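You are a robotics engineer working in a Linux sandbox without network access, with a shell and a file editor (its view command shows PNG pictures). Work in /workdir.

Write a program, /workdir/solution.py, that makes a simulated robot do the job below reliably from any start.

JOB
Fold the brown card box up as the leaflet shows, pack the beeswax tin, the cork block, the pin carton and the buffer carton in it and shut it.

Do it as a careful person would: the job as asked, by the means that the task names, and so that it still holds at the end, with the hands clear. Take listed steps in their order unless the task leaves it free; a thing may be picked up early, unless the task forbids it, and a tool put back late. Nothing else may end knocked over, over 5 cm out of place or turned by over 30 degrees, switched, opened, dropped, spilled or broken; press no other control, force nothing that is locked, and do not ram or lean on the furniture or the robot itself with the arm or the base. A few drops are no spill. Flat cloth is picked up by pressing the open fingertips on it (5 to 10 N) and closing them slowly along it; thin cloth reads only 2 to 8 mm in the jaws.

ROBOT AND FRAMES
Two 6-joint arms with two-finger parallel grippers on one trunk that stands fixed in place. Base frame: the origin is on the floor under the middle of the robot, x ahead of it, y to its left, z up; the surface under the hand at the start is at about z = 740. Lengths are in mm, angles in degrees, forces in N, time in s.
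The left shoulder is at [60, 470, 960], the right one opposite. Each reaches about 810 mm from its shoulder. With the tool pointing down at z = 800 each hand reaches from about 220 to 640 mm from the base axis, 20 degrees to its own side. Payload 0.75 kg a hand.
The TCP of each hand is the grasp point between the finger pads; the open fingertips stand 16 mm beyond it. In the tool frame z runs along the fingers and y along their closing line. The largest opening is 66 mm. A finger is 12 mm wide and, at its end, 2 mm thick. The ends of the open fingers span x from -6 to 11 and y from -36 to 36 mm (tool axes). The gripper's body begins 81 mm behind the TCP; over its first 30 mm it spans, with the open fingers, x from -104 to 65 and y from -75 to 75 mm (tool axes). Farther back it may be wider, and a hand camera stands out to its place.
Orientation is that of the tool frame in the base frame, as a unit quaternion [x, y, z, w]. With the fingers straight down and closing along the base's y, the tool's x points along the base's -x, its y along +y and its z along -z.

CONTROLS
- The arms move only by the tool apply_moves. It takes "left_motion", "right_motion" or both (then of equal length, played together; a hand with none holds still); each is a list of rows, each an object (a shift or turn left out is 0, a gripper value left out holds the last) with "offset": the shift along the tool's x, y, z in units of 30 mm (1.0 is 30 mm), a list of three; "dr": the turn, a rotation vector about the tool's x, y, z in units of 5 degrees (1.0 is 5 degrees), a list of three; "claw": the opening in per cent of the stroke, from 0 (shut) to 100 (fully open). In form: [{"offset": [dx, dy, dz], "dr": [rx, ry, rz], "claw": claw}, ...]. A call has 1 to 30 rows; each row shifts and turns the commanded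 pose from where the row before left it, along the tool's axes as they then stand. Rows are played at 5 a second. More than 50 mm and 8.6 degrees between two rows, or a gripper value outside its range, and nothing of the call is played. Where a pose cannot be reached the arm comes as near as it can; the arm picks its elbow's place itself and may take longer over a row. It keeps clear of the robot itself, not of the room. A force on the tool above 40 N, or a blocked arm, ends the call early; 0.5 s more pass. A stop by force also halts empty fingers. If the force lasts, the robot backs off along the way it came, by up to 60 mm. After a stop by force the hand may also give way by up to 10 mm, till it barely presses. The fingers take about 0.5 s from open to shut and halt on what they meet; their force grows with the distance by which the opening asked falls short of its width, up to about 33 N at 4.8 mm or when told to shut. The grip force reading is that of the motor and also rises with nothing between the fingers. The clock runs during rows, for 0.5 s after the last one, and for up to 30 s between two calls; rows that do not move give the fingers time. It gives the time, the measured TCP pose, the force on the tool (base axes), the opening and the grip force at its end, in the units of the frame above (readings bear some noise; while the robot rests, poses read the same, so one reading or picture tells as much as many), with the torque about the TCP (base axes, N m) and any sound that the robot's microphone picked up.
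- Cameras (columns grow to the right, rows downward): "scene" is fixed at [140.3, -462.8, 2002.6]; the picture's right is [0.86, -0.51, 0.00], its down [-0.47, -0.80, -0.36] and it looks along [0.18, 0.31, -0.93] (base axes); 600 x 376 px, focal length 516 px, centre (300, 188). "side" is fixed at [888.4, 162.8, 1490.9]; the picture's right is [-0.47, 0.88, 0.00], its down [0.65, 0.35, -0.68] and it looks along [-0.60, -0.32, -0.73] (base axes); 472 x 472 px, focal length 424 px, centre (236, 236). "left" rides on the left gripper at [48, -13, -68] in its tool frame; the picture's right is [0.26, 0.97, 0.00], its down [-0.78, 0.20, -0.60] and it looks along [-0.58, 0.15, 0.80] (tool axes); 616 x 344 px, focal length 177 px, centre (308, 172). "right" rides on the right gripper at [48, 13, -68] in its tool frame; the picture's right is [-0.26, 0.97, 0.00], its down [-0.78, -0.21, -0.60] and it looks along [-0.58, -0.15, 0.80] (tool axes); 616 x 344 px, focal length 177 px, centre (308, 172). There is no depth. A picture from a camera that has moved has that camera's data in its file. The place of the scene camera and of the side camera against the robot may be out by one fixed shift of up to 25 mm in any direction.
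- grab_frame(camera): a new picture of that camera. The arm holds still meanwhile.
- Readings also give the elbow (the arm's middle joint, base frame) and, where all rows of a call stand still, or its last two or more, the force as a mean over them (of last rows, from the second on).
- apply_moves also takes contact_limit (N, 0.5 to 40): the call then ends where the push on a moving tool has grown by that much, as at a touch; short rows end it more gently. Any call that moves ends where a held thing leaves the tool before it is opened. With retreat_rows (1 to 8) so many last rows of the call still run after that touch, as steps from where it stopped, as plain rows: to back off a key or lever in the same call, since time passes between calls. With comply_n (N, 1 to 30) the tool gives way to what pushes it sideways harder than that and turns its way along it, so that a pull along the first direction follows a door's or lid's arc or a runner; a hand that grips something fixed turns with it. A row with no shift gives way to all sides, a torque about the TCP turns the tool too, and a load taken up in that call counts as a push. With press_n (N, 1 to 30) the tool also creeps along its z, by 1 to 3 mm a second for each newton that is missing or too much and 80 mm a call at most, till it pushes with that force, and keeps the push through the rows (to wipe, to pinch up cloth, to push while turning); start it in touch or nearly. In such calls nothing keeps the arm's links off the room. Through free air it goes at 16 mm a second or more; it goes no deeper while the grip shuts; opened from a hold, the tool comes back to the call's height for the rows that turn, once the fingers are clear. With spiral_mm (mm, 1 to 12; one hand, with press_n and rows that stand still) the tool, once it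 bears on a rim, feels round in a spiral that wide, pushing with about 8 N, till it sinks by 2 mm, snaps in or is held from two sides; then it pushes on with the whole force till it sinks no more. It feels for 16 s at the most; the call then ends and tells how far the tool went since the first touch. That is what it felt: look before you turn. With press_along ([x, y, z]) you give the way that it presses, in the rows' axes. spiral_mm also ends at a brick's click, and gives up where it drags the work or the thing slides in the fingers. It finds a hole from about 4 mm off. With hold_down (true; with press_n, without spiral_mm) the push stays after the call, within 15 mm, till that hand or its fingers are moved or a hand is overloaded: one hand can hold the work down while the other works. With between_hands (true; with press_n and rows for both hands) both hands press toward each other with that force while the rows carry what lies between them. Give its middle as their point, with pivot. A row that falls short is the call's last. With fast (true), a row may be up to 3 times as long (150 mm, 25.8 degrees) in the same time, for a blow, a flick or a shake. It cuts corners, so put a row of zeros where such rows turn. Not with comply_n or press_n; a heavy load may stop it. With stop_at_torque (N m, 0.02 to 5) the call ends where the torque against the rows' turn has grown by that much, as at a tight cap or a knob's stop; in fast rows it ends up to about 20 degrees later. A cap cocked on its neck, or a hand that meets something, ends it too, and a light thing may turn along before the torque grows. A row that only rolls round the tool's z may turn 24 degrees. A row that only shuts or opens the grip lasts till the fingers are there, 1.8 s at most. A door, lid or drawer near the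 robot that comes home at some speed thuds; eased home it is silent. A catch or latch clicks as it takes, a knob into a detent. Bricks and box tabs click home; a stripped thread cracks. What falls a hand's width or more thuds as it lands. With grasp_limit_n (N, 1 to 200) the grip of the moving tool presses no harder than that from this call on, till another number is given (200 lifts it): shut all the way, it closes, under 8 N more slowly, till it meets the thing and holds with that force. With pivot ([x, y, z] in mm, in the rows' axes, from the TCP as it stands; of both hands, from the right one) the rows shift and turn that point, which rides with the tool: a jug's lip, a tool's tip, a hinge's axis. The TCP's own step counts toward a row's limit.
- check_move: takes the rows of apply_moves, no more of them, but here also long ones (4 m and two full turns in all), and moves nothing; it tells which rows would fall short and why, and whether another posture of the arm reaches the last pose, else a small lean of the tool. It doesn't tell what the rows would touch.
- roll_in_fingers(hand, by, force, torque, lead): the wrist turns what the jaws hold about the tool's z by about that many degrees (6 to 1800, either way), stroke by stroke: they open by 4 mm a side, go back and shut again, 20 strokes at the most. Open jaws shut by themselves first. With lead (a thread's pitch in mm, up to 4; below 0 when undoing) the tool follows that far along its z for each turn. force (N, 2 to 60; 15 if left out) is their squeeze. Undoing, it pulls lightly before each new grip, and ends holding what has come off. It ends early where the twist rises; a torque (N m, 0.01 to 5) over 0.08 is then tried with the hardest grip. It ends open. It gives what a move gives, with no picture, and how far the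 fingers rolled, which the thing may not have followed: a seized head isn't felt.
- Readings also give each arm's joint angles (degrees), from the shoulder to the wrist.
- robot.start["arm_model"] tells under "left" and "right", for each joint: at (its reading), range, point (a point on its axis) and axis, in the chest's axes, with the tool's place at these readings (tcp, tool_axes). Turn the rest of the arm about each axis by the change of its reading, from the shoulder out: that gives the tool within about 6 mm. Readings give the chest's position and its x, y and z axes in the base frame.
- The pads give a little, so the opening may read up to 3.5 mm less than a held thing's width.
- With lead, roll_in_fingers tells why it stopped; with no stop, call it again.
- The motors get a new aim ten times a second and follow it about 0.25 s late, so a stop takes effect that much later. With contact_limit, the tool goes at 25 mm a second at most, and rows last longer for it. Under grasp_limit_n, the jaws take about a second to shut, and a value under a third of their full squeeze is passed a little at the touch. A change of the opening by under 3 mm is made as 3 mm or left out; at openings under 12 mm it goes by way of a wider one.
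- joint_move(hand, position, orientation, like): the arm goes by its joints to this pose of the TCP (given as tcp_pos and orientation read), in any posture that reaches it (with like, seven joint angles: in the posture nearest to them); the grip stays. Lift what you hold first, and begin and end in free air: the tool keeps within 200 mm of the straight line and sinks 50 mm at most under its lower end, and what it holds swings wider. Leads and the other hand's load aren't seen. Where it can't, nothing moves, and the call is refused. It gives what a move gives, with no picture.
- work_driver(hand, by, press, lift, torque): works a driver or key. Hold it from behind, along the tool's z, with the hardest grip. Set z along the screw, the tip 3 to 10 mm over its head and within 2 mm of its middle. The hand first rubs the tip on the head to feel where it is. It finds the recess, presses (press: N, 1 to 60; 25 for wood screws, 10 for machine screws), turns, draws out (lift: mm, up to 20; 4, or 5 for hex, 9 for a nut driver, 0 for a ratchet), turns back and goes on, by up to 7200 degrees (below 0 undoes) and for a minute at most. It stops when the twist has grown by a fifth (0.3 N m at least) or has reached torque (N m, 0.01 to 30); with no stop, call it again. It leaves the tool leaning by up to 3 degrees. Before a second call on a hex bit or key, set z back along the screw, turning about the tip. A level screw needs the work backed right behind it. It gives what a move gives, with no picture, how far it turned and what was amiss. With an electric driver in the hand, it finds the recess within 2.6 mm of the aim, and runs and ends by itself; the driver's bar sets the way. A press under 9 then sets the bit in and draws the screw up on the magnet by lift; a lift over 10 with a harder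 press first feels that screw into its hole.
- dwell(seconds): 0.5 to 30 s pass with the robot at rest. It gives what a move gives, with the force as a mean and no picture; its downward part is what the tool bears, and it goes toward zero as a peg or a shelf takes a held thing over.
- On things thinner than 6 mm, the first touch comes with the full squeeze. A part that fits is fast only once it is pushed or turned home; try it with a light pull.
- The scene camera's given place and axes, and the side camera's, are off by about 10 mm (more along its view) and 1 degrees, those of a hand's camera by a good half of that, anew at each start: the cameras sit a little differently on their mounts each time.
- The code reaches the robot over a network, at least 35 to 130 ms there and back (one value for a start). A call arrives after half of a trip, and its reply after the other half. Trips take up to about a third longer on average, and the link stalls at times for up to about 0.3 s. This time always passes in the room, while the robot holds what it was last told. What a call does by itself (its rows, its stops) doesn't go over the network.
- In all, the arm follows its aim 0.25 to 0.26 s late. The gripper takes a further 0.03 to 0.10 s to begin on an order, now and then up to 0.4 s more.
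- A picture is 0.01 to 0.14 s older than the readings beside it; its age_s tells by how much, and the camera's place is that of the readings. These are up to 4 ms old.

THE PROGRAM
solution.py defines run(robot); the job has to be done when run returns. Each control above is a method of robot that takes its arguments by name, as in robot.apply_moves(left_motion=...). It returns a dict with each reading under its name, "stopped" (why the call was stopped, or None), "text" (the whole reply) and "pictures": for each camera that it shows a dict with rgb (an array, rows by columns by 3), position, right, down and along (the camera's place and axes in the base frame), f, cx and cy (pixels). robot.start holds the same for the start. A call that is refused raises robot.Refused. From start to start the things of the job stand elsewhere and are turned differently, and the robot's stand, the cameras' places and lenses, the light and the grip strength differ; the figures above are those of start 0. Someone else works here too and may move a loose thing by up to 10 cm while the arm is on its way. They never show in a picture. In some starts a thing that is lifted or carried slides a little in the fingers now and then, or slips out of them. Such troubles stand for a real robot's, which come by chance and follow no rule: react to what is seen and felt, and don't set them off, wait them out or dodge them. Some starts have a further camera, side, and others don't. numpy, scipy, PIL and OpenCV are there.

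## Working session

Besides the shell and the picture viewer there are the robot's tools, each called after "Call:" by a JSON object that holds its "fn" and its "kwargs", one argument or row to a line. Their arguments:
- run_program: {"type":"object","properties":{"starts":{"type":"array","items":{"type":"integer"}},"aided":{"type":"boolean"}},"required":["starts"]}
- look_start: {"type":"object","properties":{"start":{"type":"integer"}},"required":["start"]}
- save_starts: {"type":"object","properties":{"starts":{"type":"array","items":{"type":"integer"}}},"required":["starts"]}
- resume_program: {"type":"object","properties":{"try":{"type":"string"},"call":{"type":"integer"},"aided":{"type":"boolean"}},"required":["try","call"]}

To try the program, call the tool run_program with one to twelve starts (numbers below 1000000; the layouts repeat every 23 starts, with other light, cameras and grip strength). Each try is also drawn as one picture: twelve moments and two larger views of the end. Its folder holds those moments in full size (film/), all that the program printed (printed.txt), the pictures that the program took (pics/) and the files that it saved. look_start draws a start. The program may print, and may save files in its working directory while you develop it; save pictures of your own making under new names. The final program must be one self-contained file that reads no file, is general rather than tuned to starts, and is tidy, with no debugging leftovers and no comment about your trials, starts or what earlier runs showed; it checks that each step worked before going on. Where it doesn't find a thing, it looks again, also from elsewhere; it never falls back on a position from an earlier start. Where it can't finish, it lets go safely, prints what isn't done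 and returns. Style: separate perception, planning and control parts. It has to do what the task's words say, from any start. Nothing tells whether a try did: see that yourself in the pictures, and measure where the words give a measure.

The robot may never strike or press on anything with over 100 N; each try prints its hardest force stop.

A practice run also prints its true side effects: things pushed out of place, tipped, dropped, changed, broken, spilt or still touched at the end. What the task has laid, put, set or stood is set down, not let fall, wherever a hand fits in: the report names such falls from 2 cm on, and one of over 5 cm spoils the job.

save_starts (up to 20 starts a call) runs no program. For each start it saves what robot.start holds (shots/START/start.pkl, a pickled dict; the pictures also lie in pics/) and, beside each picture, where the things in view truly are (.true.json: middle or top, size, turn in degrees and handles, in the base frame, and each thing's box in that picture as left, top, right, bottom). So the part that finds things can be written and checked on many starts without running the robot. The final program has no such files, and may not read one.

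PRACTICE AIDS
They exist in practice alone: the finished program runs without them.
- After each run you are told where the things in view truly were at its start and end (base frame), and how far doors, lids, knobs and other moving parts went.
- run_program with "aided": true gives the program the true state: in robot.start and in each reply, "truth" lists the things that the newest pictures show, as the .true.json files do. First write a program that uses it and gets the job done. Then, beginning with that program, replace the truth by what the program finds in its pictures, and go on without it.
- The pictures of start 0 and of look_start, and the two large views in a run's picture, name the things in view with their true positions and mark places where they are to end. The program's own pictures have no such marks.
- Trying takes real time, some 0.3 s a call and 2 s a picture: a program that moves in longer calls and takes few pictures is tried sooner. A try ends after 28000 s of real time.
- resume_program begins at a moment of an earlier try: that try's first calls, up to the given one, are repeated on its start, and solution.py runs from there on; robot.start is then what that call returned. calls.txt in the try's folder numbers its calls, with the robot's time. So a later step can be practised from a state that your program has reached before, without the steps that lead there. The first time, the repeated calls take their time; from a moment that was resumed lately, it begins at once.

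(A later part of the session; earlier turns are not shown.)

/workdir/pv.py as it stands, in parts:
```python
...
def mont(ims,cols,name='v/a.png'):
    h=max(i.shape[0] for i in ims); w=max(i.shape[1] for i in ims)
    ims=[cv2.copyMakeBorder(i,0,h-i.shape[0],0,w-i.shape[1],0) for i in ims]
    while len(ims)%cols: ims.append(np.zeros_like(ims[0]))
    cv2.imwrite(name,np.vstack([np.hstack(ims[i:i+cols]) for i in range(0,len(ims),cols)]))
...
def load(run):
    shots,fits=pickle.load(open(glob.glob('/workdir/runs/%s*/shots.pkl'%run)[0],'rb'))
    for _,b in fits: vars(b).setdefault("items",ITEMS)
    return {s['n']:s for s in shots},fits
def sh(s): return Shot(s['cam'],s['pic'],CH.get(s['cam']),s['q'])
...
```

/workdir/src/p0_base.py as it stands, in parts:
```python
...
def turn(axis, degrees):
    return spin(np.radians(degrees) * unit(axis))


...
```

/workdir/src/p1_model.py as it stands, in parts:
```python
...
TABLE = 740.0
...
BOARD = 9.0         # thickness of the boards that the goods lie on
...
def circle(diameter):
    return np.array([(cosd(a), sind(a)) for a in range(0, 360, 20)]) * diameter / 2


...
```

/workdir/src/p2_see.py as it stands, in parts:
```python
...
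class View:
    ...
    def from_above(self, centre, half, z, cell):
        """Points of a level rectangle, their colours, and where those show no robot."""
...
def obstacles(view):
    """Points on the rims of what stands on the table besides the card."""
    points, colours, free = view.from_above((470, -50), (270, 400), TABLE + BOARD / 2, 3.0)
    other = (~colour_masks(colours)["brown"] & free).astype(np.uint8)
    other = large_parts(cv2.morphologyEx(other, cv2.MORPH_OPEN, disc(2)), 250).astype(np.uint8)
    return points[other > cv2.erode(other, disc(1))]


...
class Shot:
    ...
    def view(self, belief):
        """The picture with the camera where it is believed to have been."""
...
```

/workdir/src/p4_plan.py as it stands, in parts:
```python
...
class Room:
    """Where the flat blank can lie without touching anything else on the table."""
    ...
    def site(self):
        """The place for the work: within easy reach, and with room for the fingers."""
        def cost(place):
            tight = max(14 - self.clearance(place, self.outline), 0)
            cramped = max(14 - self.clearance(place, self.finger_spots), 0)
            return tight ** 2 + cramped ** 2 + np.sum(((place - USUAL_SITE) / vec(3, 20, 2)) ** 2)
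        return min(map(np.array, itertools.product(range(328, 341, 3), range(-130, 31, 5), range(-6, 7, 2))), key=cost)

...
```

View /workdir/runs/105_start72845/film.png

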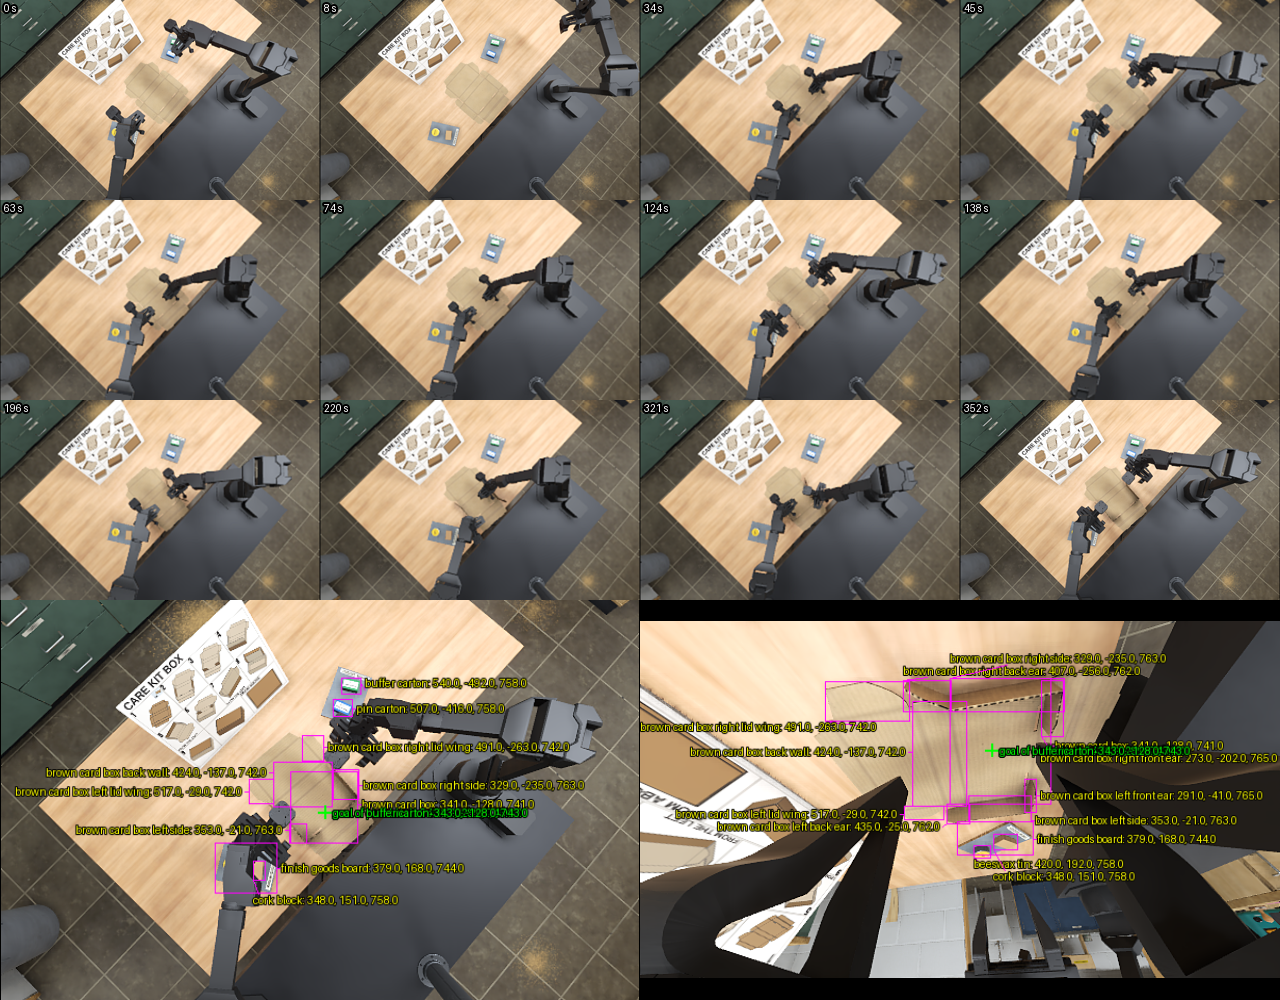

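View /workdir/runs/105_start639973/film.png

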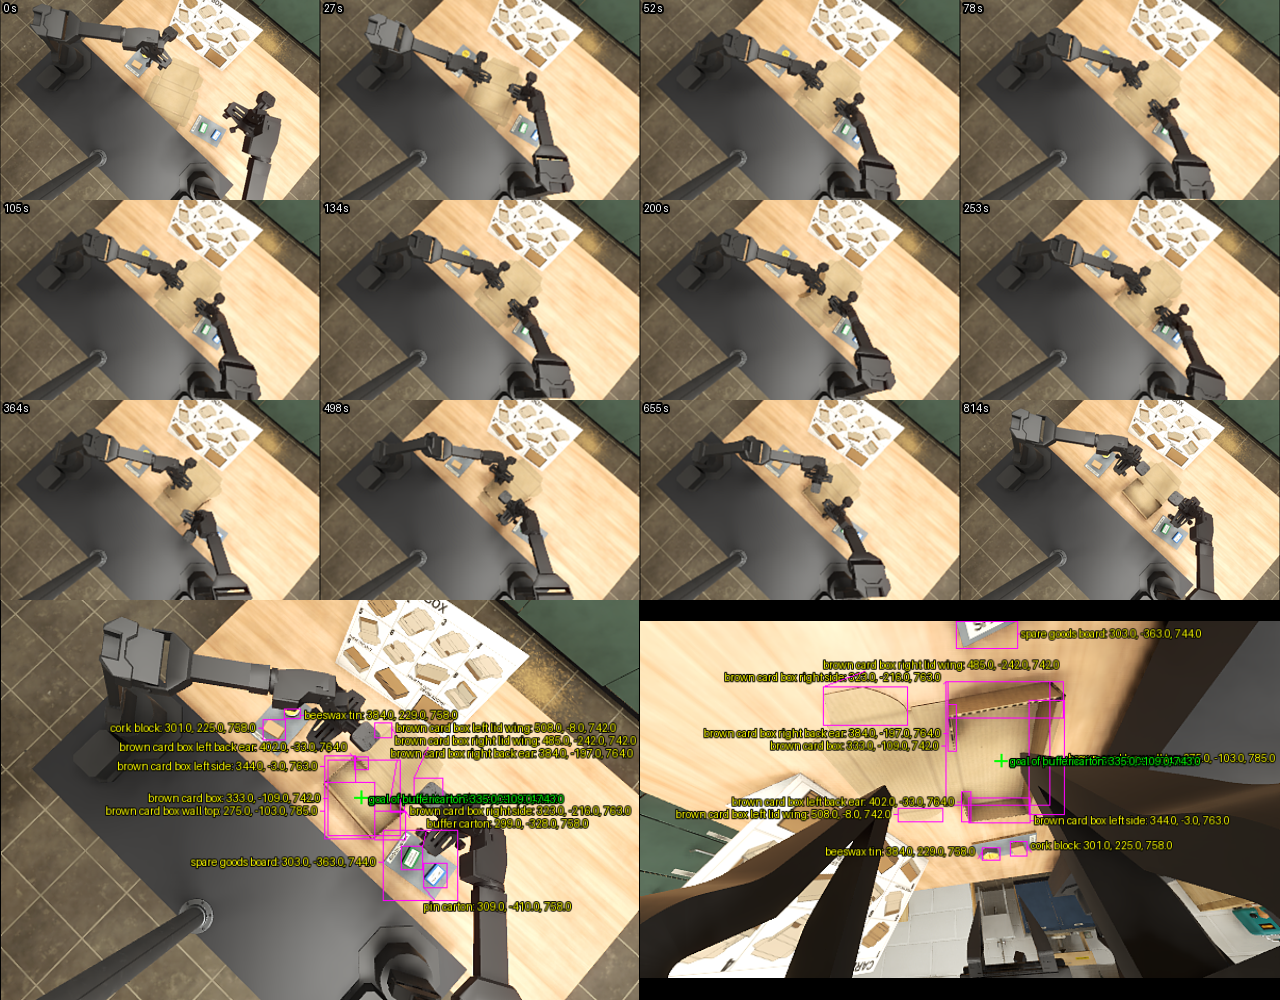

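```bash
cd /workdir; grep -n "def obstacles" -A45 src/p2_see.py; cat src/p1_model.py; cat dv.py; cat dry.py
```

```text
110:def obstacles(view):
111-    """Points on the rims of what stands on the table besides the card."""
112-    points, colours, free = view.from_above((470, -50), (270, 400), TABLE + BOARD / 2, 3.0)
113-    other = (~colour_masks(colours)["brown"] & free).astype(np.uint8)
114-    other = large_parts(cv2.morphologyEx(other, cv2.MORPH_OPEN, disc(2)), 250).astype(np.uint8)
115-    return points[other > cv2.erode(other, disc(1))]
116-
117-
118-def item_guesses(view, item, centre, half, top):
119-    """Likely places and headings of an item, by its colour and shape; the best first."""
120-    cell = 2.0
121-    points, colours, free = view.from_above(centre, half, top, cell)
122-    masks = colour_masks(colours)
123-    coloured = (masks[item.colour] & free).astype(np.float32)
124-    around = np.where(free, coloured, 0.5 * (item.colour == "brown")).astype(np.float32)
125-    filling = (masks["white"] & free).astype(np.float32)
126-    grid = cell * np.stack(np.meshgrid(*2 * [np.arange(-25, 26)]), -1).reshape(-1, 2)
127-    headings, scores = np.arange(0, 10 if item.round else 180, 10), []
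128-
129-    def share(mask, region):
130-        return cv2.filter2D(mask, -1, (region / region.sum()).reshape(51, 51), borderType=cv2.BORDER_REPLICATE)
131-
132-    for heading in headings:
133-        local = grid @ turn(EZ, heading)[:2, :2]
134-        top, near, far = (inside(item.outline + m * np.sign(item.outline) * (0.7 if item.round else 1), local)
135-                          for m in (0, 6, 13))
136-        if item.label is not None and not item.round:
137-            label = inside(item.label, local)
138-            score = 0.8 * share(coloured, top & ~label) + 0.2 * share(filling, label)
139-        else:
140-            score = share(coloured, top)
141-        scores.append(score - share(around, far & ~near))
142-    best, heading = np.max(scores, 0), headings[np.argmax(scores, 0)]
143-    peaks = np.argwhere((best == cv2.dilate(best, disc(10))) & (best > 0.25))
144-    peaks = sorted(map(tuple, peaks), key=lambda p: -best[p])[:3]
145-    return [vec(*points[p][:2], heading[p]) for p in peaks]
146-
147-
148-# ----------------------------------------------------------------------------
149-# Perception: fitting the edges of a model to pictures
150-# ----------------------------------------------------------------------------
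151-
152-@dataclass
153-class Edges:
154-    """Pieces of the edges of a model, and how the unknowns move them."""
155-    points: np.ndarray
from p0_base import *

# ----------------------------------------------------------------------------
# The box. Its frame lies on the table under the middle of the base, with X
# toward the lid, Y to the left and Z up.
# ----------------------------------------------------------------------------

TABLE = 740.0
CARD = 3.0


@dataclass
class Panel:
    parent: str
    hinge: np.ndarray       # a point on its crease
    out: np.ndarray         # from the crease toward the free edge, when flat
    outline: np.ndarray

    def __post_init__(self):
        self.axis = np.cross(self.out, EZ)


def make_panels():
    panels = {}

    def add(name, parent, hinge, out, outline):
        panels[name] = Panel(parent, vec(*hinge, CARD / 2), out, np.array(outline, float))

    def strip(x0, y0, x1, y1):
        return [(x0, -y0), (x1, -y1), (x1, y1), (x0, y0)]

    add("base", "", (0, 0), EX, strip(-61.5, 106.5, 61.5, 106.5))
    add("front wall", "base", (-61.5, 0), -EX, strip(-61.5, 106.5, -104.6, 106.5))
    add("wall top", "front wall", (-104.6, 0), -EX, strip(-104.6, 104, -111.1, 104))
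    add("inner wall", "wall top", (-111.1, 0), -EX, strip(-111.1, 103.5, -150.5, 100))
    add("back wall", "base", (61.5, 0), EX, strip(61.5, 105.5, 104.7, 105.5))
    add("lid", "back wall", (104.7, 0), EX, strip(104.7, 102, 217.5, 102))
    add("flap", "lid", (217.5, 0), EX, strip(217.5, 96, 252.5, 85.5))
    for hand, s in SIGN.items():
        side, flip = hand + " side", vec(1, s)
        add(side, "base", (0, s * 106.5), s * EY, flip * [
            (-58.3, 106.5), (58.3, 106.5), (58.3, 149.7), (-58.3, 149.7)])
        add(hand + " front ear", side, (-58.3, s * 128), -EX, flip * [
            (-58.3, 109.5), (-58.3, 147.6), (-94, 147.6), (-112.5, 138), (-112.5, 109.5)])
        add(hand + " back ear", side, (58.3, s * 128), EX, flip * [
            (58.3, 110), (58.3, 147.6), (90, 147.6), (109, 137.5), (109, 110)])
        add(hand + " wing", "lid", (160, s * 102), s * EY, flip * [
            (110, 102), (119, 117.5), (150, 137), (198, 137), (211, 102)])
    return panels


def make_lines():
    """Cut edges (panel, ends, outward normal) and creases (ends) of the flat blank."""
    creases = {}
    for name, panel in PANELS.items():
        ends = panel.outline[np.abs((panel.outline - panel.hinge[:2]) @ panel.out[:2]) < 0.1]
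        if panel.parent:
            creases[name] = np.insert(ends, 2, CARD / 2, axis=1)
    cuts = []
    for name, panel in PANELS.items():
        joined = [creases[n] for n in creases if name in (n, PANELS[n].parent)]
        slots = [np.array([(x, s * y) for x, y in SLOT]) for s in (1, -1) if name == "base"]
        for outline in [panel.outline] + slots:
            for start, end in zip(outline, np.roll(outline, -1, 0)):
                outward = unit((end - start)[::-1] * [1, -1])
                outward *= np.sign(outward @ (start - outline.mean(0))) * (1 if outline is panel.outline else -1)
                if not any(np.abs((ends[:, :2] - start) @ outward).max() < 0.1 for ends in joined):
                    cuts.append((name, start, end, outward))
    return cuts, creases


PANELS = make_panels()
SLOT = [(-57.5, 40), (-52.5, 40), (-52.5, 76), (-57.5, 76)]
CUTS, CREASES = make_lines()
LATCHED = {"front wall": 89.5, "wall top": 83, "inner wall": 96, "left side": 89, "right side": 89,
           "left front ear": 89.5, "right front ear": 89.5}      # once the inner wall's tabs are home


def beyond(name):
    """A panel and all that hang on it."""
    return [name] + [n for child, panel in PANELS.items() if panel.parent == name for n in beyond(child)]


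def panel_frames(angles):
    """Turn and shift that carry each panel from the flat blank to its folded place."""
    frames = {"": (np.eye(3), np.zeros(3))}
    for name, panel in PANELS.items():
        rot, shift = frames[panel.parent]
        fold = turn(panel.axis, angles.get(name, 0.0))
        frames[name] = rot @ fold, shift + rot @ (panel.hinge - fold @ panel.hinge)
    return frames


@dataclass
class Box:
    """Where the box is and how far each crease is folded. The root panel lies on the table."""
    origin: np.ndarray
    heading: float
    angles: dict = field(default_factory=lambda: dict.fromkeys(CREASES, 0.0))
    root: str = "base"

    @property
    def rot(self):
        return turn(EZ, self.heading)

    def frames(self):
        frames = panel_frames(self.angles)
        rot = self.rot @ frames[self.root][0].T
        shift = self.origin - rot @ frames[self.root][1]
        return {name: (rot @ frames[name][0], rot @ frames[name][1] + shift) for name in PANELS}


# ----------------------------------------------------------------------------
# The goods and the arms
# ----------------------------------------------------------------------------

BOARD = 9.0         # thickness of the boards that the goods lie on
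TIP = 16.0          # fingertips beyond the TCP
STROKE = 66.0       # largest opening
JOINTS = [0, 1, 3, 4, 5, 6]
BODY = np.array([(x, s * y, z) for x, y, z in ((37, 77, -87), (-37, 77, -87), (65, 25, -86), (-105, 22, -103))
                 for s in (1, -1)])                 # the gripper's low corners, from between the fingertips
STAND_EDGE = vec(180, 0, 850)                       # the top front edge of the robot's stand


def rectangle(length, width):
    return np.array([(-1, -1), (1, -1), (1, 1), (-1, 1)]) * vec(length, width) / 2


def circle(diameter):
    return np.array([(cosd(a), sind(a)) for a in range(0, 360, 20)]) * diameter / 2


@dataclass
class Item:
    hand: str
    colour: str
    width: float            # between the fingers
    outline: np.ndarray
    label: np.ndarray = None
    height: float = 18.0

    @property
    def round(self):
        return len(self.outline) > 4

    def fallen(self):
        """The item as it may look after a fall: its underside, bare metal or without a label, or a long side up."""
        if self.round:
            return [replace(self, colour="white", label=self.outline)]
        outline = rectangle(np.ptp(self.outline[:, 0]), self.height)
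        return [replace(self, label=None), Item(self.hand, self.colour, self.height, outline, height=self.width)]


ITEMS = {"beeswax tin": Item("left", "yellow", 51, circle(51), circle(46)),
         "cork block": Item("left", "brown", 36, rectangle(56, 36)),
         "pin carton": Item("right", "blue", 36, rectangle(56, 36), rectangle(48.5, 23.5)),
         "buffer carton": Item("right", "green", 36, rectangle(56, 36), rectangle(48.5, 23.5))}


class Chain:
    """Kinematics of one arm, up to the middle between the fingertips."""

    def __init__(self, model, chest):
        self.rest = np.radians(np.array(model["at"])[JOINTS])
        self.limits = np.radians(np.array(model["range"])[JOINTS])
        self.points = np.array(model["point"])[JOINTS] + chest
        self.axes = np.array([unit(a) for a in np.array(model["axis"])[JOINTS]])
        self.tool = Rotation.from_matrix(np.array(model["tool_axes"]).T).as_matrix()
        self.tip = np.array(model["tcp"]) + chest + TIP * self.tool[:, 2]

    def forward(self, q):
        """Tip, tool axes and Jacobian at the joint angles q."""
        rot, shift = np.eye(3), np.zeros(3)
        points, axes = np.zeros((6, 3)), np.zeros((6, 3))
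        for i in range(6):
            points[i], axes[i] = rot @ self.points[i] + shift, rot @ self.axes[i]
            rot = rot @ spin(self.axes[i] * (q[i] - self.rest[i]))
            shift = points[i] - rot @ self.points[i]
        tip = rot @ self.tip + shift
        return tip, rot @ self.tool, np.vstack([np.cross(axes, tip - points).T, axes.T])

    def inverse(self, tip, rot, q):
        """Joint angles near q for a pose, and by how much they miss it."""
        weight = vec(1, 1, 1, 200, 200, 200)
        for _ in range(60):
            at, axes, jac = self.forward(q)
            miss = weight * np.r_[tip - at, rotvec_of(rot @ axes.T)]
            if np.linalg.norm(miss) < 0.02:
                break
            jac = jac * weight[:, None]
            step = np.linalg.solve(jac.T @ jac + 25 * np.eye(6), jac.T @ miss)
            q = np.clip(q + step / max(1, np.abs(step).max() / 0.3), *self.limits.T)
        return q, np.linalg.norm(miss)

    def posture(self, tip, rot):
        """Joint angles for a pose with the elbow up and the wrist unflipped, and by how much they miss it."""
        q = self.rest * [1, 1, 1, 1, 1, 0]
        q[0] = self.bearing(tip)
        swing = self.forward(q)[1].T @ rot
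        roll = np.arctan2(swing[1, 0] - swing[0, 1], swing[0, 0] + swing[1, 1])
        q[5] = roll * np.sign(self.axes[5] @ self.tool[:, 2])
        tries = (self.inverse(tip, rot, q + [0, 0, 0, 0, 0, turns]) for turns in (0, -np.sign(q[5]) * np.pi))
        first = next(tries)
        return first if first[1] < 1 else min(first, *tries, key=lambda found: found[1])

    def bearing(self, tip):
        """The angle of the first joint at which the arm points at a place."""
        now, wanted = (np.arctan2(*(point - self.points[0])[1::-1]) for point in (self.tip, tip))
        return self.rest[0] + (wanted - now) * np.sign(self.axes[0][2])
"""development harness: logs every call"""
import sys,pickle,os,inspect,glob,traceback,time
sys.path.insert(0,'/workdir/src')
from p8_job import *
np.set_printoptions(precision=1,suppress=True,linewidth=200)
SHORT={'left side':'LS','right side':'RS','left front ear':'LFE','right front ear':'RFE','left back ear':'LBE','right back ear':'RBE','front wall':'FW','wall top':'WT','inner wall':'IW','back wall':'BW','lid':'LID','flap':'FLAP','left wing':'LW','right wing':'RW'}
TN={n:'brown card box '+n.replace(' wing',' lid wing').replace('flap','lid flap') for n in CREASES}
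_log=open('log.txt','w')
def log(*a):
    _log.write(' '.join(str(x) for x in a)+'\n'); _log.flush()
def f(v,n=0): return '('+','.join('%.*f'%(n,x) for x in v).replace('-0,','0,')+')'
def trueplace(T):
    b=T.get('brown card box')
    if not b: return None
    if b['tilt']>20 and TN['back wall'] in T:
        t=T[TN['back wall']]; y=-unit(vec(*t['axis'][:2],0)); x=np.cross(y,EZ); return vec(*(vec(*t['pivot'][:2])-61.5*x[:2]),np.degrees(np.arctan2(x[1],x[0])))
    return vec(*b['centre'][:2],wrap(b['yaw']+90,180))
DROPS={}
class Spy:
    def __init__(s,robot,n0=0):
        s.r=robot; s.start=dict(robot.start); s.Refused=robot.Refused; s.n=n0; s.T={}; s.job=None; s.old={}; s.npic=0
        if 'arm_model' not in s.start: s.start['arm_model']=pickle.load(open('/workdir/shots/0/start.pkl','rb'))['arm_model']
        s.upd(s.start)
    def upd(s,r): s.T.update({t['name']:t for t in r.get('truth',[])})
    def state(s):
        new={}; b=s.T.get('brown card box')
        if b: new['box']='%.0f,%.0f,%.0f'%tuple(trueplace(s.T))+('/t%g'%b['tilt'] if b['tilt'] else '')
        for k,v in SHORT.items():
            if TN[k] in s.T: new[v]=round(s.T[TN[k]]['now'])
        for k in ITEMS:
            if k in s.T: t=s.T[k]; new[k.split()[0]]='%g,%g,%g/y%g'%(*t['centre'],t['yaw'])+('/t%g'%t['tilt'] if t['tilt'] else '')
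        ch={k:v for k,v in new.items() if (abs(s.old.get(k,0)-v)>1 if isinstance(v,int) else s.old.get(k)!=v)}
        s.old.update(ch); return ' '.join('%s=%s'%kv for kv in ch.items())
    def __getattr__(s,name):
        fn=getattr(s.r,name)
        def call(**kw):
            fr=[x for x in inspect.stack(0) if re.search('p[4-8]_',x.filename)]; tag='%s:%d'%(fr[0].function[:9],fr[0].lineno) if fr else ''
            drop=None
            if name=='apply_moves' and fr and fr[0].function=='carry':
                item=fr[0].frame.f_locals['name']; opt=fr[0].frame.f_locals['options']
                if DROPS.get(item) and opt.get('step')==DROPS[item][0][0]: drop=DROPS[item].pop(0)[1]
            try:
                if drop is None: r=fn(**kw)
                else:
                    k=[k for k in kw if k.endswith('motion')][0]; rows=kw[k][:max(1,int(len(kw[k])*drop))]
                    r=fn(**{k:rows}); r=fn(**{k:[{'claw':100}]*3}); r=dict(fn(**{k:[{'claw':0}]})); s.n+=2
                    r['stopped']='the held thing left the tool'; r['text']+='\nstopped in row %d'%len(rows); log('  PRINT DROP',item,drop)
            except s.Refused as e: log('REFUSED',tag,str(e)[:150]); raise
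            s.n+=1; s.upd(r); o='#%d %s'%(s.n,tag)
            open('text.txt','a').write('#%d %s\n'%(s.n,r['text']))
            if name=='grab_frame': o+=' pic '+kw['camera']
            else:
                pl=s.job.eyes.place; B=turn(EZ,-pl[2]); c=vec(pl[0],pl[1],740)
                for h in HANDS:
                    if h+'_motion' in kw or kw.get('hand')==h:
                        a=copy.copy(s.job.rig[h]); a.read(r)
                        o+=' %s%s e%s P%s%s'%(h[0].upper(),f(B@(a.tip-c),1),f(B@(a.tip-a.goal.tip),1),f(B@a.push),'' if a.gap>64.5 or a.gap<.5 else ' w%.1f'%a.gap)
                o+=' '+' '.join(l for l in r['text'].split('\n') if l and not l.startswith(('left_','right_','left joints','right joints','time','chest','stops so','stopped')))[:200]
            log(o,'|',s.state(),(r['stopped'] or '')[:160])
            return r
        return call
def develop(robot,resume=None,upto=None,extra=None,drops={},before={}):
    """resume=(run folder prefix, call number)"""
    DROPS.update(drops); spy=Spy(robot,resume[1] if resume else 0); job=Job(spy); spy.job=job; snaps={}; first=0; fits=[]
    if resume:
        first,arms,eyes,rest,T=pickle.loads(pickle.load(open(glob.glob('/workdir/runs/%s*/snap.pkl'%resume[0])[0],'rb'))[resume[1]])
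        job.rig.arms=arms; vars(job.eyes).update(eyes); job.eyes.belief.items=ITEMS; job.packer.stowed=rest.pop('stowed',{}); vars(job).update(rest); spy.T={**T,**spy.T}; job.rig.take(robot.start)
    accept=Lookout.accept; shot=Rig.shot; shots=[]
    def shot2(self,camera):
        x=shot(self,camera); g=x.given; shots.append(dict(n=spy.n,cam=camera,q=x.q,T=dict(spy.T),pic=dict(rgb=g.rgb,position=g.position,right=g.axes[:,0],down=g.axes[:,1],along=g.axes[:,2],f=g.f,cx=g.centre[0]+.5,cy=g.centre[1]+.5))); return x
    def accept2(self,fit):
        accept(self,fit); b=self.belief; tp=trueplace(spy.T)
        log('  '+{'glance':'gl','survey':'FIT'}.get(sys._getframe(1).f_code.co_name,'fit')+' %.0f %.2f %.0f'%(fit.worth,*fit.match.support()),b.root,f(b['box']),'' if tp is None else 'off'+f(b['box']-tp,1),' '.join('%s=%.0f(%+.0f)'%(v,b[k][0],b[k][0]-spy.T.get(TN[k],{}).get('now',0)) for k,v in SHORT.items() if (abs(b[k][0])>4 or abs(spy.T.get(TN[k],{}).get('now',0))>4) and not (b.latched and k in LATCHED) and not set(ITEMS)&set(fit.match.parts)),
            ' '.join('%s %.2f/%.0f %s'%(k.split()[0],*fit.match.support([k]),f(b[k]-np.r_[spy.T[k]['centre'][:2],b[k][2]-wrap(b[k][2]-spy.T[k]['yaw'],180),spy.T[k]['centre'][2]+9],1)) for k in ITEMS if k in fit.match.parts and k in spy.T))
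        fits.append((spy.n,b.shifted()))
    import p8_job; p8_job.print=lambda *a:log('  PRINT',*[str(x)[:150] for x in a])
    Lookout.accept=accept2; Rig.shot=shot2; t0=time.time()
    try:
        for i,step in enumerate(job.steps()):
            if i<first: continue
            snaps[spy.n]=pickle.dumps((i,job.rig.arms,{k:v for k,v in vars(job.eyes).items() if k!='rig'},{k:v for k,v in vars(job).items() if k not in('rig','eyes') and not isinstance(v,Worker)}|{'stowed':job.packer.stowed},spy.T))
            log('==',i,step.name,'@',spy.n,'t=%.0f real=%.0f'%(job.rig.reading['time'],time.time()-t0),f(job.site) if i==1 else '')
            if upto is not None and i>=upto: break
            if i in before: before[i](job)
            try: job.attempt(step)
            except Failed as e:
                if not drops: raise
                log('== FAILED',e)
        else: log('== DONE @',spy.n)
        if extra: extra(job)
    except Failed as e: log('== FAILED',e)
    except Exception: log('== CRASH',traceback.format_exc())
    finally: pickle.dump(snaps,open('snap.pkl','wb')); pickle.dump((shots,fits),open('shots.pkl','wb'))
"""dry run: reach, joint jumps, clearances"""
import os,sys,pickle,inspect,traceback,collections
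sys.path.insert(0,'/workdir/src')
from p8_job import *
import p3_control
from col import grip,pdist
S=pickle.load(open('/workdir/shots/0/start.pkl','rb'))
def stack():
    f=sys._getframe(1); o=[]
    while f: o.append(FI(f.f_code.co_filename,f.f_lineno,f.f_code.co_name)); f=f.f_back
    return o
FI=collections.namedtuple('FI','filename lineno function')
class Fake:
    start=S; Refused=KeyError
    def __getattr__(s,n): return lambda **k:{'stopped':None,'text':''}
G={}
def cloud(g):
    k=int(g.gap//8)
    if k not in G: G[k]=np.vstack([p[::5] for p in grip(min(k*8+4,66)).values()])
    return G[k]@g.rot.T+g.tip
def dry(site,first=1,items=None,verbose=False):
    job=Job(Fake()); rig=job.rig; eyes=job.eyes; res=collections.OrderedDict(); cur={}
    def take(r):
        rig.reading=r
        for a in rig.arms.values(): a.q=a.aim.copy(); a.tip,a.rot=a.goal.tip,a.goal.rot; a.gap=max(a.goal.gap,getattr(job,'fakegap',2))
    rig.take=take
    def note(k,v,f=min):
        fr=[x for x in stack() if re.search('p[4-8]_',x.filename)]
        d=res.setdefault(cur['n'],{})
        if k not in d or f(v,d[k][0])==v: d[k]=(v,fr[0].lineno if len(fr)<3 else '%d<%d'%(fr[0].lineno,fr[1].lineno))
    add=p3_control.add_rows
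    def add2(rows,arms,goals):
        q0={h:arms[h].aim.copy() for h in goals}; n=add(rows,arms,goals)
        C={h:cloud(arms[h].goal if h in arms else rig[h].goal) for h in HANDS}
        d=cKDTree(C['left']).query(C['right'],distance_upper_bound=30)[0].min()
        if d<15: note('hands',round(d))
        free=any(x.function=='travel' for x in stack())
        for h in goals:
            a=arms[h]; j=np.degrees(abs(a.aim-q0[h]).max())
            if j>14: note('jump',round(j),max)
            lim=np.degrees(np.minimum(a.aim-a.chain.limits[:,0],a.chain.limits[:,1]-a.aim))
            if lim.min()<6: note('lim%s%d'%(h[0],lim.argmin()),round(lim.min()))
            if np.degrees(a.aim[4])<28: note('q5'+h[0],round(np.degrees(a.aim[4])))
            w=np.linalg.norm(a.goal.tip-216*a.goal.rot[:,2]-vec(60,SIGN[h]*470,960)); note('el'+h[0],round(w),max)
            p=C[h]; dx=p[:,0]-180; dz=np.maximum(786-p[:,2],p[:,2]-850); d=np.where((dx<0)&(dz<0),np.maximum(dx,dz),np.hypot(np.maximum(dx,0),np.maximum(dz,0))).min()
            if d<15: note('plat',round(d))
            if not free:
                pb=p[(p-a.goal.tip)@a.goal.rot[:,2]<-80]
                for k,(R,t) in eyes.belief.box.frames().items():
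                    if k in('lid','flap','left wing','right wing') and cur['n'][:2]>='12' and cur['n'][1]!=' ':
                        d=pdist((pb-t)@R,PANELS[k].outline).min()
                        if d<12: note('body:'+k,round(d))
            if free and p[:,2].min()<960:
                for k,(R,t) in eyes.belief.box.frames().items():
                    d=pdist((p-t)@R,PANELS[k].outline).min()
                    if d<10: note('box:'+k,round(d))
        return n
    p3_control.add_rows=add2
    def survey(troubled=False):
        if troubled: raise Failed('troubled')
        eyes.belief=eyes.expecting(eyes.outlook[0][0],eyes.outlook[2]); eyes.expect(); eyes.hover()
    eyes.glance=lambda *a,**k:None; eyes.hand_shots=lambda:[]
    import p4_plan,types; p4_plan.fit_edges=lambda b,*a,**k:types.SimpleNamespace(belief=b,match=types.SimpleNamespace(support=lambda *a:(1,100)))
    eyes.survey=survey; eyes.belief.set('box',site,1); job.site=vec(*site); job.room=Room(np.zeros((1,3))); eyes.park(); 
    if hasattr(sys.modules[__name__],'setup'): setup(job,items)
    try:
        for i,step in enumerate(job.steps()):
            cur['n']='%d %s'%(i,step.name)
            if i==0: eyes.hover()
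            if i<1: continue
            if i<int(os.environ.get('FROM',0)):
                m=rig.move; rig.move=lambda *a,**k:None; g=Arm.glide; Arm.glide=lambda s,*x,**k:list(x); th=job.folder.take_hold; job.folder.take_hold=lambda *a,**k:None
                with suppress(Failed): step.action()
                del rig.move,job.folder.take_hold; Arm.glide=g; eyes.belief=eyes.expecting(eyes.outlook[0][0],eyes.outlook[2]); eyes.expect(); continue
            try:
                if step.x: job.bring_to(step.x,step.leeway); eyes.belief.set('box',(step.x+float(sys.argv[3]),*site[1:]),1)
                step.action(); survey()
            except Failed as e: res.setdefault(cur['n'],{})['FAIL']=(str(e),[x.lineno for x in traceback.extract_tb(e.__traceback__) if re.search('p[5-8]_',x.filename)]); eyes.hover()
    finally: p3_control.add_rows=add
    for n,d in res.items():
        d={k:v for k,v in d.items() if not k.startswith('el') or v[0]>int(sys.argv[1])}
        if d: print('  ',n,' '.join('%s=%s@%s'%(k,*v) for k,v in d.items()))
IT=[dict(zip(ITEMS,v)) for v in ([(581,278,-77),(500,260,-69),(507,-416,18),(539,-493,29)],[(459,142,-103),(301,225,-79),(487,-202,35),(290,-409,-38)],[(300,420,0),(310,380,-20),(313,-396,-172),(295,-315,-161)])]
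def setup(job,items):
    e=job.eyes; it=IT[int(os.environ.get('IT',0))]
    def spot(name,*a): e.belief.set(name,[*it[name],767],1); e.seen.add(name); job.fakegap=ITEMS[name].width; return True
    def confirm(name,place,**k): e.belief.set(name,place,1); job.fakegap=2 if place[3]<765 else job.fakegap; return True
    e.spot=spot; e.confirm=confirm
    pi=job.packer.put_in
    def put_in(n,t): print('     ',n,'tilt',t); pi(n,t)
    job.packer.put_in=put_in
if __name__=='__main__':
    _p=Lookout.park
    def park(self):
        for h in HANDS:
            a=self.rig[h]; a.goal=Goal(vec(260,SIGN[h]*680,1000),turn(EZ,SIGN[h]*35)@tool(0,0,EY),66); a.aim=a.joints_for(a.goal,a.chain.rest); a.command=a.tcp_at(a.aim)
    Lookout.park=park
    for site in eval(sys.argv[2]): print(site); dry(site)
```

```bash
cd /workdir; grep -h "^== 1 calibrate" runs/*/log.txt /dev/null -H | sed 's/runs\///; s/\/log.txt.*real=[0-9]*//' | awk '{split($1,a,"_start"); print a[2]%23, $1, $2}' | sort -n | awk '{k[$1]=k[$1]" "$3} END{for(i=0;i<23;i++) print i, k[i]}' | cut -c1-260; sed -n 1,108p src/p2_see.py; cat pv.py | head -60
```

```text
0  (340,-55,0) (340,-55,0) (340,-55,0) (340,-55,0) (340,-40,0) (340,-40,0) (340,-40,0) (340,-55,0)
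1  (337,-65,2) (328,-75,4)
2  (340,-40,0)
3  (340,-40,0)
4  (340,-105,-2) (340,-105,-2) (340,-105,-2) (340,-105,-2) (340,-105,-2) (340,-95,0) (328,-130,-6)
5  (337,-50,-2) (337,-40,0)
6  (328,-85,0) (328,-85,-4) (331,-85,-2) (331,-85,-2) (331,-90,-2)
7  (340,-40,0)
8  (334,-20,-2) (334,0,-2) (334,-5,0)
9  (340,-55,0) (340,-50,0) (340,-40,0)
10  (334,-35,-4) (334,-35,-4) (340,-55,0)
11  (340,10,2) (340,10,2) (340,10,2) (340,10,2) (340,10,2) (340,20,2) (340,10,2)
12  (340,-40,0)
13  (340,-80,0) (340,-80,0) (340,-80,0) (340,-80,0) (340,-85,0)
14  (340,-100,-2) (337,-90,2)
15  (331,-105,4)
16  (340,-60,0)
17  (340,-40,0)
18 
19  (340,-20,0)
20 
21  (340,-40,0) (340,-115,-6)
22  (340,-30,0) (340,-25,0) (340,-25,0) (340,-25,0)
from p1_model import *

# ----------------------------------------------------------------------------
# Perception: pictures
# ----------------------------------------------------------------------------

NEUTRAL = 0.25      # edge strength that speaks neither for nor against a fit
GOOD_FIT, GOOD_ITEM_FIT, CLEAR_ITEM_FIT = 0.45, 0.48, 0.57
PIECE = 14.0        # pixels of an edge that are judged together
STEP, BAND, FLUTES = range(3)   # how an edge shows: sharp, as a crease in flat card, or as a cut across the flutes


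def blur(image, sigma):
    return cv2.GaussianBlur(image, (0, 0), sigma)


def disc(radius):
    return cv2.getStructuringElement(cv2.MORPH_ELLIPSE, (2 * radius + 1, 2 * radius + 1))


def large_parts(mask, least):
    _, labels, stats, _ = cv2.connectedComponentsWithStats(mask.astype(np.uint8))
    return (stats[labels, cv2.CC_STAT_AREA] >= least) & (labels > 0)


class View:
    """A picture and the camera that took it."""

    def __init__(self, picture):
        self.rgb = np.asarray(picture["rgb"])
        self.position = np.array(picture["position"], float)
        axes = np.array([picture[key] for key in ("right", "down", "along")])
        self.axes = Rotation.from_matrix(axes.T).as_matrix()
        self.f = picture["f"]
        self.centre = vec(picture["cx"], picture["cy"]) - 0.5
        self.size = np.array(self.rgb.shape[1::-1])
        self.planes = colour_planes(self.rgb)

    def moved(self, shift, rot, pivot):
        """The same picture from a camera that is turned about a pivot and shifted."""
        view = copy.copy(self)
        view.position = pivot + shift + rot @ (self.position - pivot)
        view.axes = rot @ self.axes
        return view

    def local(self, points):
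        return (points - self.position) @ self.axes

    def pixels(self, local):
        return self.centre + self.f * local[..., :2] / np.maximum(local[..., 2:], 5)

    def project(self, points):
        return self.pixels(self.local(points))

    def from_above(self, centre, half, z, cell):
        """Points of a level rectangle, their colours, and where those show no robot."""
        xs, ys = (np.arange(c - h, c + h, cell) for c, h in zip(centre, half))
        points = np.stack(np.meshgrid(xs, ys, [z]), -1)[:, :, 0]
        pixels = self.project(points).astype(np.float32)
        colours = cv2.remap(self.rgb, pixels, None, cv2.INTER_LINEAR).astype(np.float32)
        return points, colours, cv2.remap(self.planes[..., 3], pixels, None, cv2.INTER_LINEAR) > 0.5


def robot_mask(rgb):
    """The black and grey parts of the robot."""
    smooth = blur(rgb.astype(np.float32), 1.0)
    value = smooth.max(2) / np.percentile(smooth[..., 0], 90)
    grey = smooth[..., 2] > 0.78 * smooth[..., 0]
    vivid = smooth.max(2) > 1.7 * smooth[..., 0] + 12
    dark = (((value < 0.24) | (grey & (value < 0.46))) & ~vivid).astype(np.uint8)
    core = cv2.morphologyEx(dark, cv2.MORPH_OPEN, disc(3))
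    robot = large_parts(core, 900).astype(np.uint8)
    for _ in range(4):
        robot = cv2.dilate(robot, disc(2)) & dark
    return cv2.dilate(robot, disc(2)) > 0


def colour_planes(rgb):
    """Lightness, a tint that is lower on card than on wood, warmth, and what is not robot."""
    red, green, blue = cv2.split(np.log(blur(rgb.astype(np.float32), 0.5) + 10))
    free = ~robot_mask(rgb)
    return np.dstack([(red + green + blue) / 3, red - 1.7 * green + 0.7 * blue, red - blue,
                      free.astype(np.float32)])


def finger_corner(rgb, near, toward):
    """The pixel of a dark fingertip that lies farthest in a direction."""
    u, v = np.round(near).astype(int) - 30
    patch = cv2.resize(rgb[v:v + 60, u:u + 60, 0], None, fx=4, fy=4, interpolation=cv2.INTER_CUBIC)
    dark = patch <= np.percentile(patch, [5, 70]).mean()
    _, labels, stats, _ = cv2.connectedComponentsWithStats(dark.astype(np.uint8))
    pixels = np.argwhere(labels == 1 + stats[1:, cv2.CC_STAT_AREA].argmax())[:, ::-1]
    return (pixels[(pixels @ toward).argmax()] + 0.5) / 4 - 0.5 + [u, v]


def colour_masks(colours):
    """Where a picture of the table shows each colour, after the wood's usual one."""
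    red, green, blue = cv2.split(np.log(blur(colours, 0.7) + 10))
    warmth, greenness = red - blue, green - red
    wooden = (warmth > 0.15) & (red > 4.4)
    wood = np.median(warmth[wooden]) if wooden.any() else 0.5
    masks = {"yellow": (green - 0.65 * red - 0.35 * blue > 0.1) & (warmth > 0.25) & (greenness < 0.15),
             "blue": (warmth < -0.35) & (blue - green > 0.1),
             "green": (greenness > 0.22) & (green - blue > 0.08)}
    masks["brown"] = (warmth > 0.55 * wood) & ~masks["yellow"]
    masks["white"] = (warmth < 0.5 * wood) & (green > np.percentile(green, 80) - 0.12)
    return masks

"""offline perception helpers"""
import sys,glob,pickle,time
sys.path.insert(0,'/workdir/src')
from p2_see import *
np.set_printoptions(precision=1,suppress=True,linewidth=200)
TN={n:'brown card box '+n.replace(' wing',' lid wing').replace('flap','lid flap') for n in CREASES}
def truebox(T):
    b=T['brown card box']; ang={n:T.get(TN[n],{}).get('now',0.) for n in CREASES}
    if b['tilt']>20:
        t=T['brown card box back wall']; y=-unit(vec(*t['axis'][:2],0)); x=np.cross(y,EZ)
        return Box(vec(*t['pivot'][:2],740)-61.5*x,np.degrees(np.arctan2(x[1],x[0])),ang,'lid')
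    return Box(vec(*b['centre'][:2],740),b['yaw']+90,ang)
def tippose(p):
    h=p['cam']; R=Rotation.from_quat(p['reading'][h+'_orientation']).as_matrix(); return np.array(p['reading'][h+'_tcp_pos'])+16*R[:,2],R
def draw(match,txt='',sc=1):
    ims=[]
    for view,edges in match.scenes:
        im=cv2.resize(view.rgb[...,::-1],None,fx=sc,fy=sc,interpolation=cv2.INTER_CUBIC)
        px=view.project(edges.points); ch=((px>-2)&(px<view.size+2)).all(1)&(view.local(edges.points)[:,2]>25); ch[0]=True
        _,_,_,st,seen=profiles(view,edges,4); e=edges.take(ch)
        for p,a,s,ok,c in zip(e.points,e.along,st[:,3:5].max(1),seen[:,4],e.kinds):
            if ok: cv2.line(im,*[tuple(int(x) for x in (view.project(p+k*a*.25)+.5)*sc*16-8) for k in(1,-1)],[(255,0,0),(0,130,0),(255,255,0)][c] if s>0.4 else (0,0,255) if c<2 else (255,0,255),1,cv2.LINE_AA,4)
        cv2.putText(im,txt,(3,14),0,0.45,(0,0,0),3); cv2.putText(im,txt,(3,14),0,0.45,(255,255,255),1); ims.append(im)
    return ims
_m=pickle.load(open('/workdir/shots/0/start.pkl','rb'))
CH={h:Chain(_m['arm_model'][h],np.array(_m['chest position'])) for h in HANDS}
def mkshot(p):
    h=p['cam']
    if h not in HANDS: return Shot(h,p['pic'])
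    tip,R=tippose(p); return Shot(h,p['pic'],CH[h],CH[h].inverse(tip,R,np.radians(np.array(p['reading'][h+'_joint angles'])[JOINTS]))[0])
def mont(ims,cols,name='v/a.png'):
    h=max(i.shape[0] for i in ims); w=max(i.shape[1] for i in ims)
    ims=[cv2.copyMakeBorder(i,0,h-i.shape[0],0,w-i.shape[1],0) for i in ims]
    while len(ims)%cols: ims.append(np.zeros_like(ims[0]))
    cv2.imwrite(name,np.vstack([np.hstack(ims[i:i+cols]) for i in range(0,len(ims),cols)]))
import json
def shot(s):
    S=pickle.load(open('shots/%d/start.pkl'%s,'rb')); T={}
    for f in glob.glob('shots/%d/pics/*.true.json'%s):
        j=json.load(open(f)); j=j if isinstance(j,list) else j.get('things',j)
        for t in j: T[t['name']]=t
    return S,T
def load(run):
    shots,fits=pickle.load(open(glob.glob('/workdir/runs/%s*/shots.pkl'%run)[0],'rb'))
    for _,b in fits: vars(b).setdefault("items",ITEMS)
    return {s['n']:s for s in shots},fits
def sh(s): return Shot(s['cam'],s['pic'],CH.get(s['cam']),s['q'])
def matchof(b,shots,things,reach=4): return Match([s.scene(b,things) for s in shots],reach)
```

```bash
cd /workdir; cat > t22.py <<'E'
from pv import *
from p4_plan import *
import p2_see
ims=[]
for run in sys.argv[1:]:
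    shots,fits=load(run); s=[x for x in shots.values() if x['cam']=='scene'][0]
    b=fits[1][1]; v=sh(s).view(b)
    pts,col,free=v.from_above((470,-50),(270,400),TABLE+BOARD/2,3.0)
    ob=obstacles(v); room=Room(ob); site=room.site()
    im=cv2.resize(np.clip(col,0,255).astype(np.uint8)[...,::-1],None,fx=2,fy=2,interpolation=cv2.INTER_CUBIC)
    def px(p): return (int((p[0]-200)/1.5+1),int((p[1]+450)/1.5+1))
    for p in ob: cv2.circle(im,px(p),1,(0,0,255),-1)
    for p in np.vstack([room.outline,room.finger_spots])@turn(EZ,site[2])[:2,:2].T+site[:2]: cv2.circle(im,px(p),1,(255,0,0),-1)
    im=np.ascontiguousarray(im.transpose(1,0,2)[::-1,::-1])
    cv2.putText(im,run+str(site),(3,14),0,0.45,(0,0,0),2); ims.append(im)
mont(ims,2)
E
ls -d runs/*/shots.pkl | sed 's/runs\///; s/\/shots.pkl//' | awk '{split($1,a,"_start"); if (a[2]%23==4||a[2]%23==21) print}' | tail -20; python3 t22.py 105_start72845 105_start639973
```

```text
070_start4
071_start4
073_start4
078_start4
079_start4
087_start27
090_start44
092_start44
093_start44
094_start44
098_start44
105_start639973
105_start72845
```

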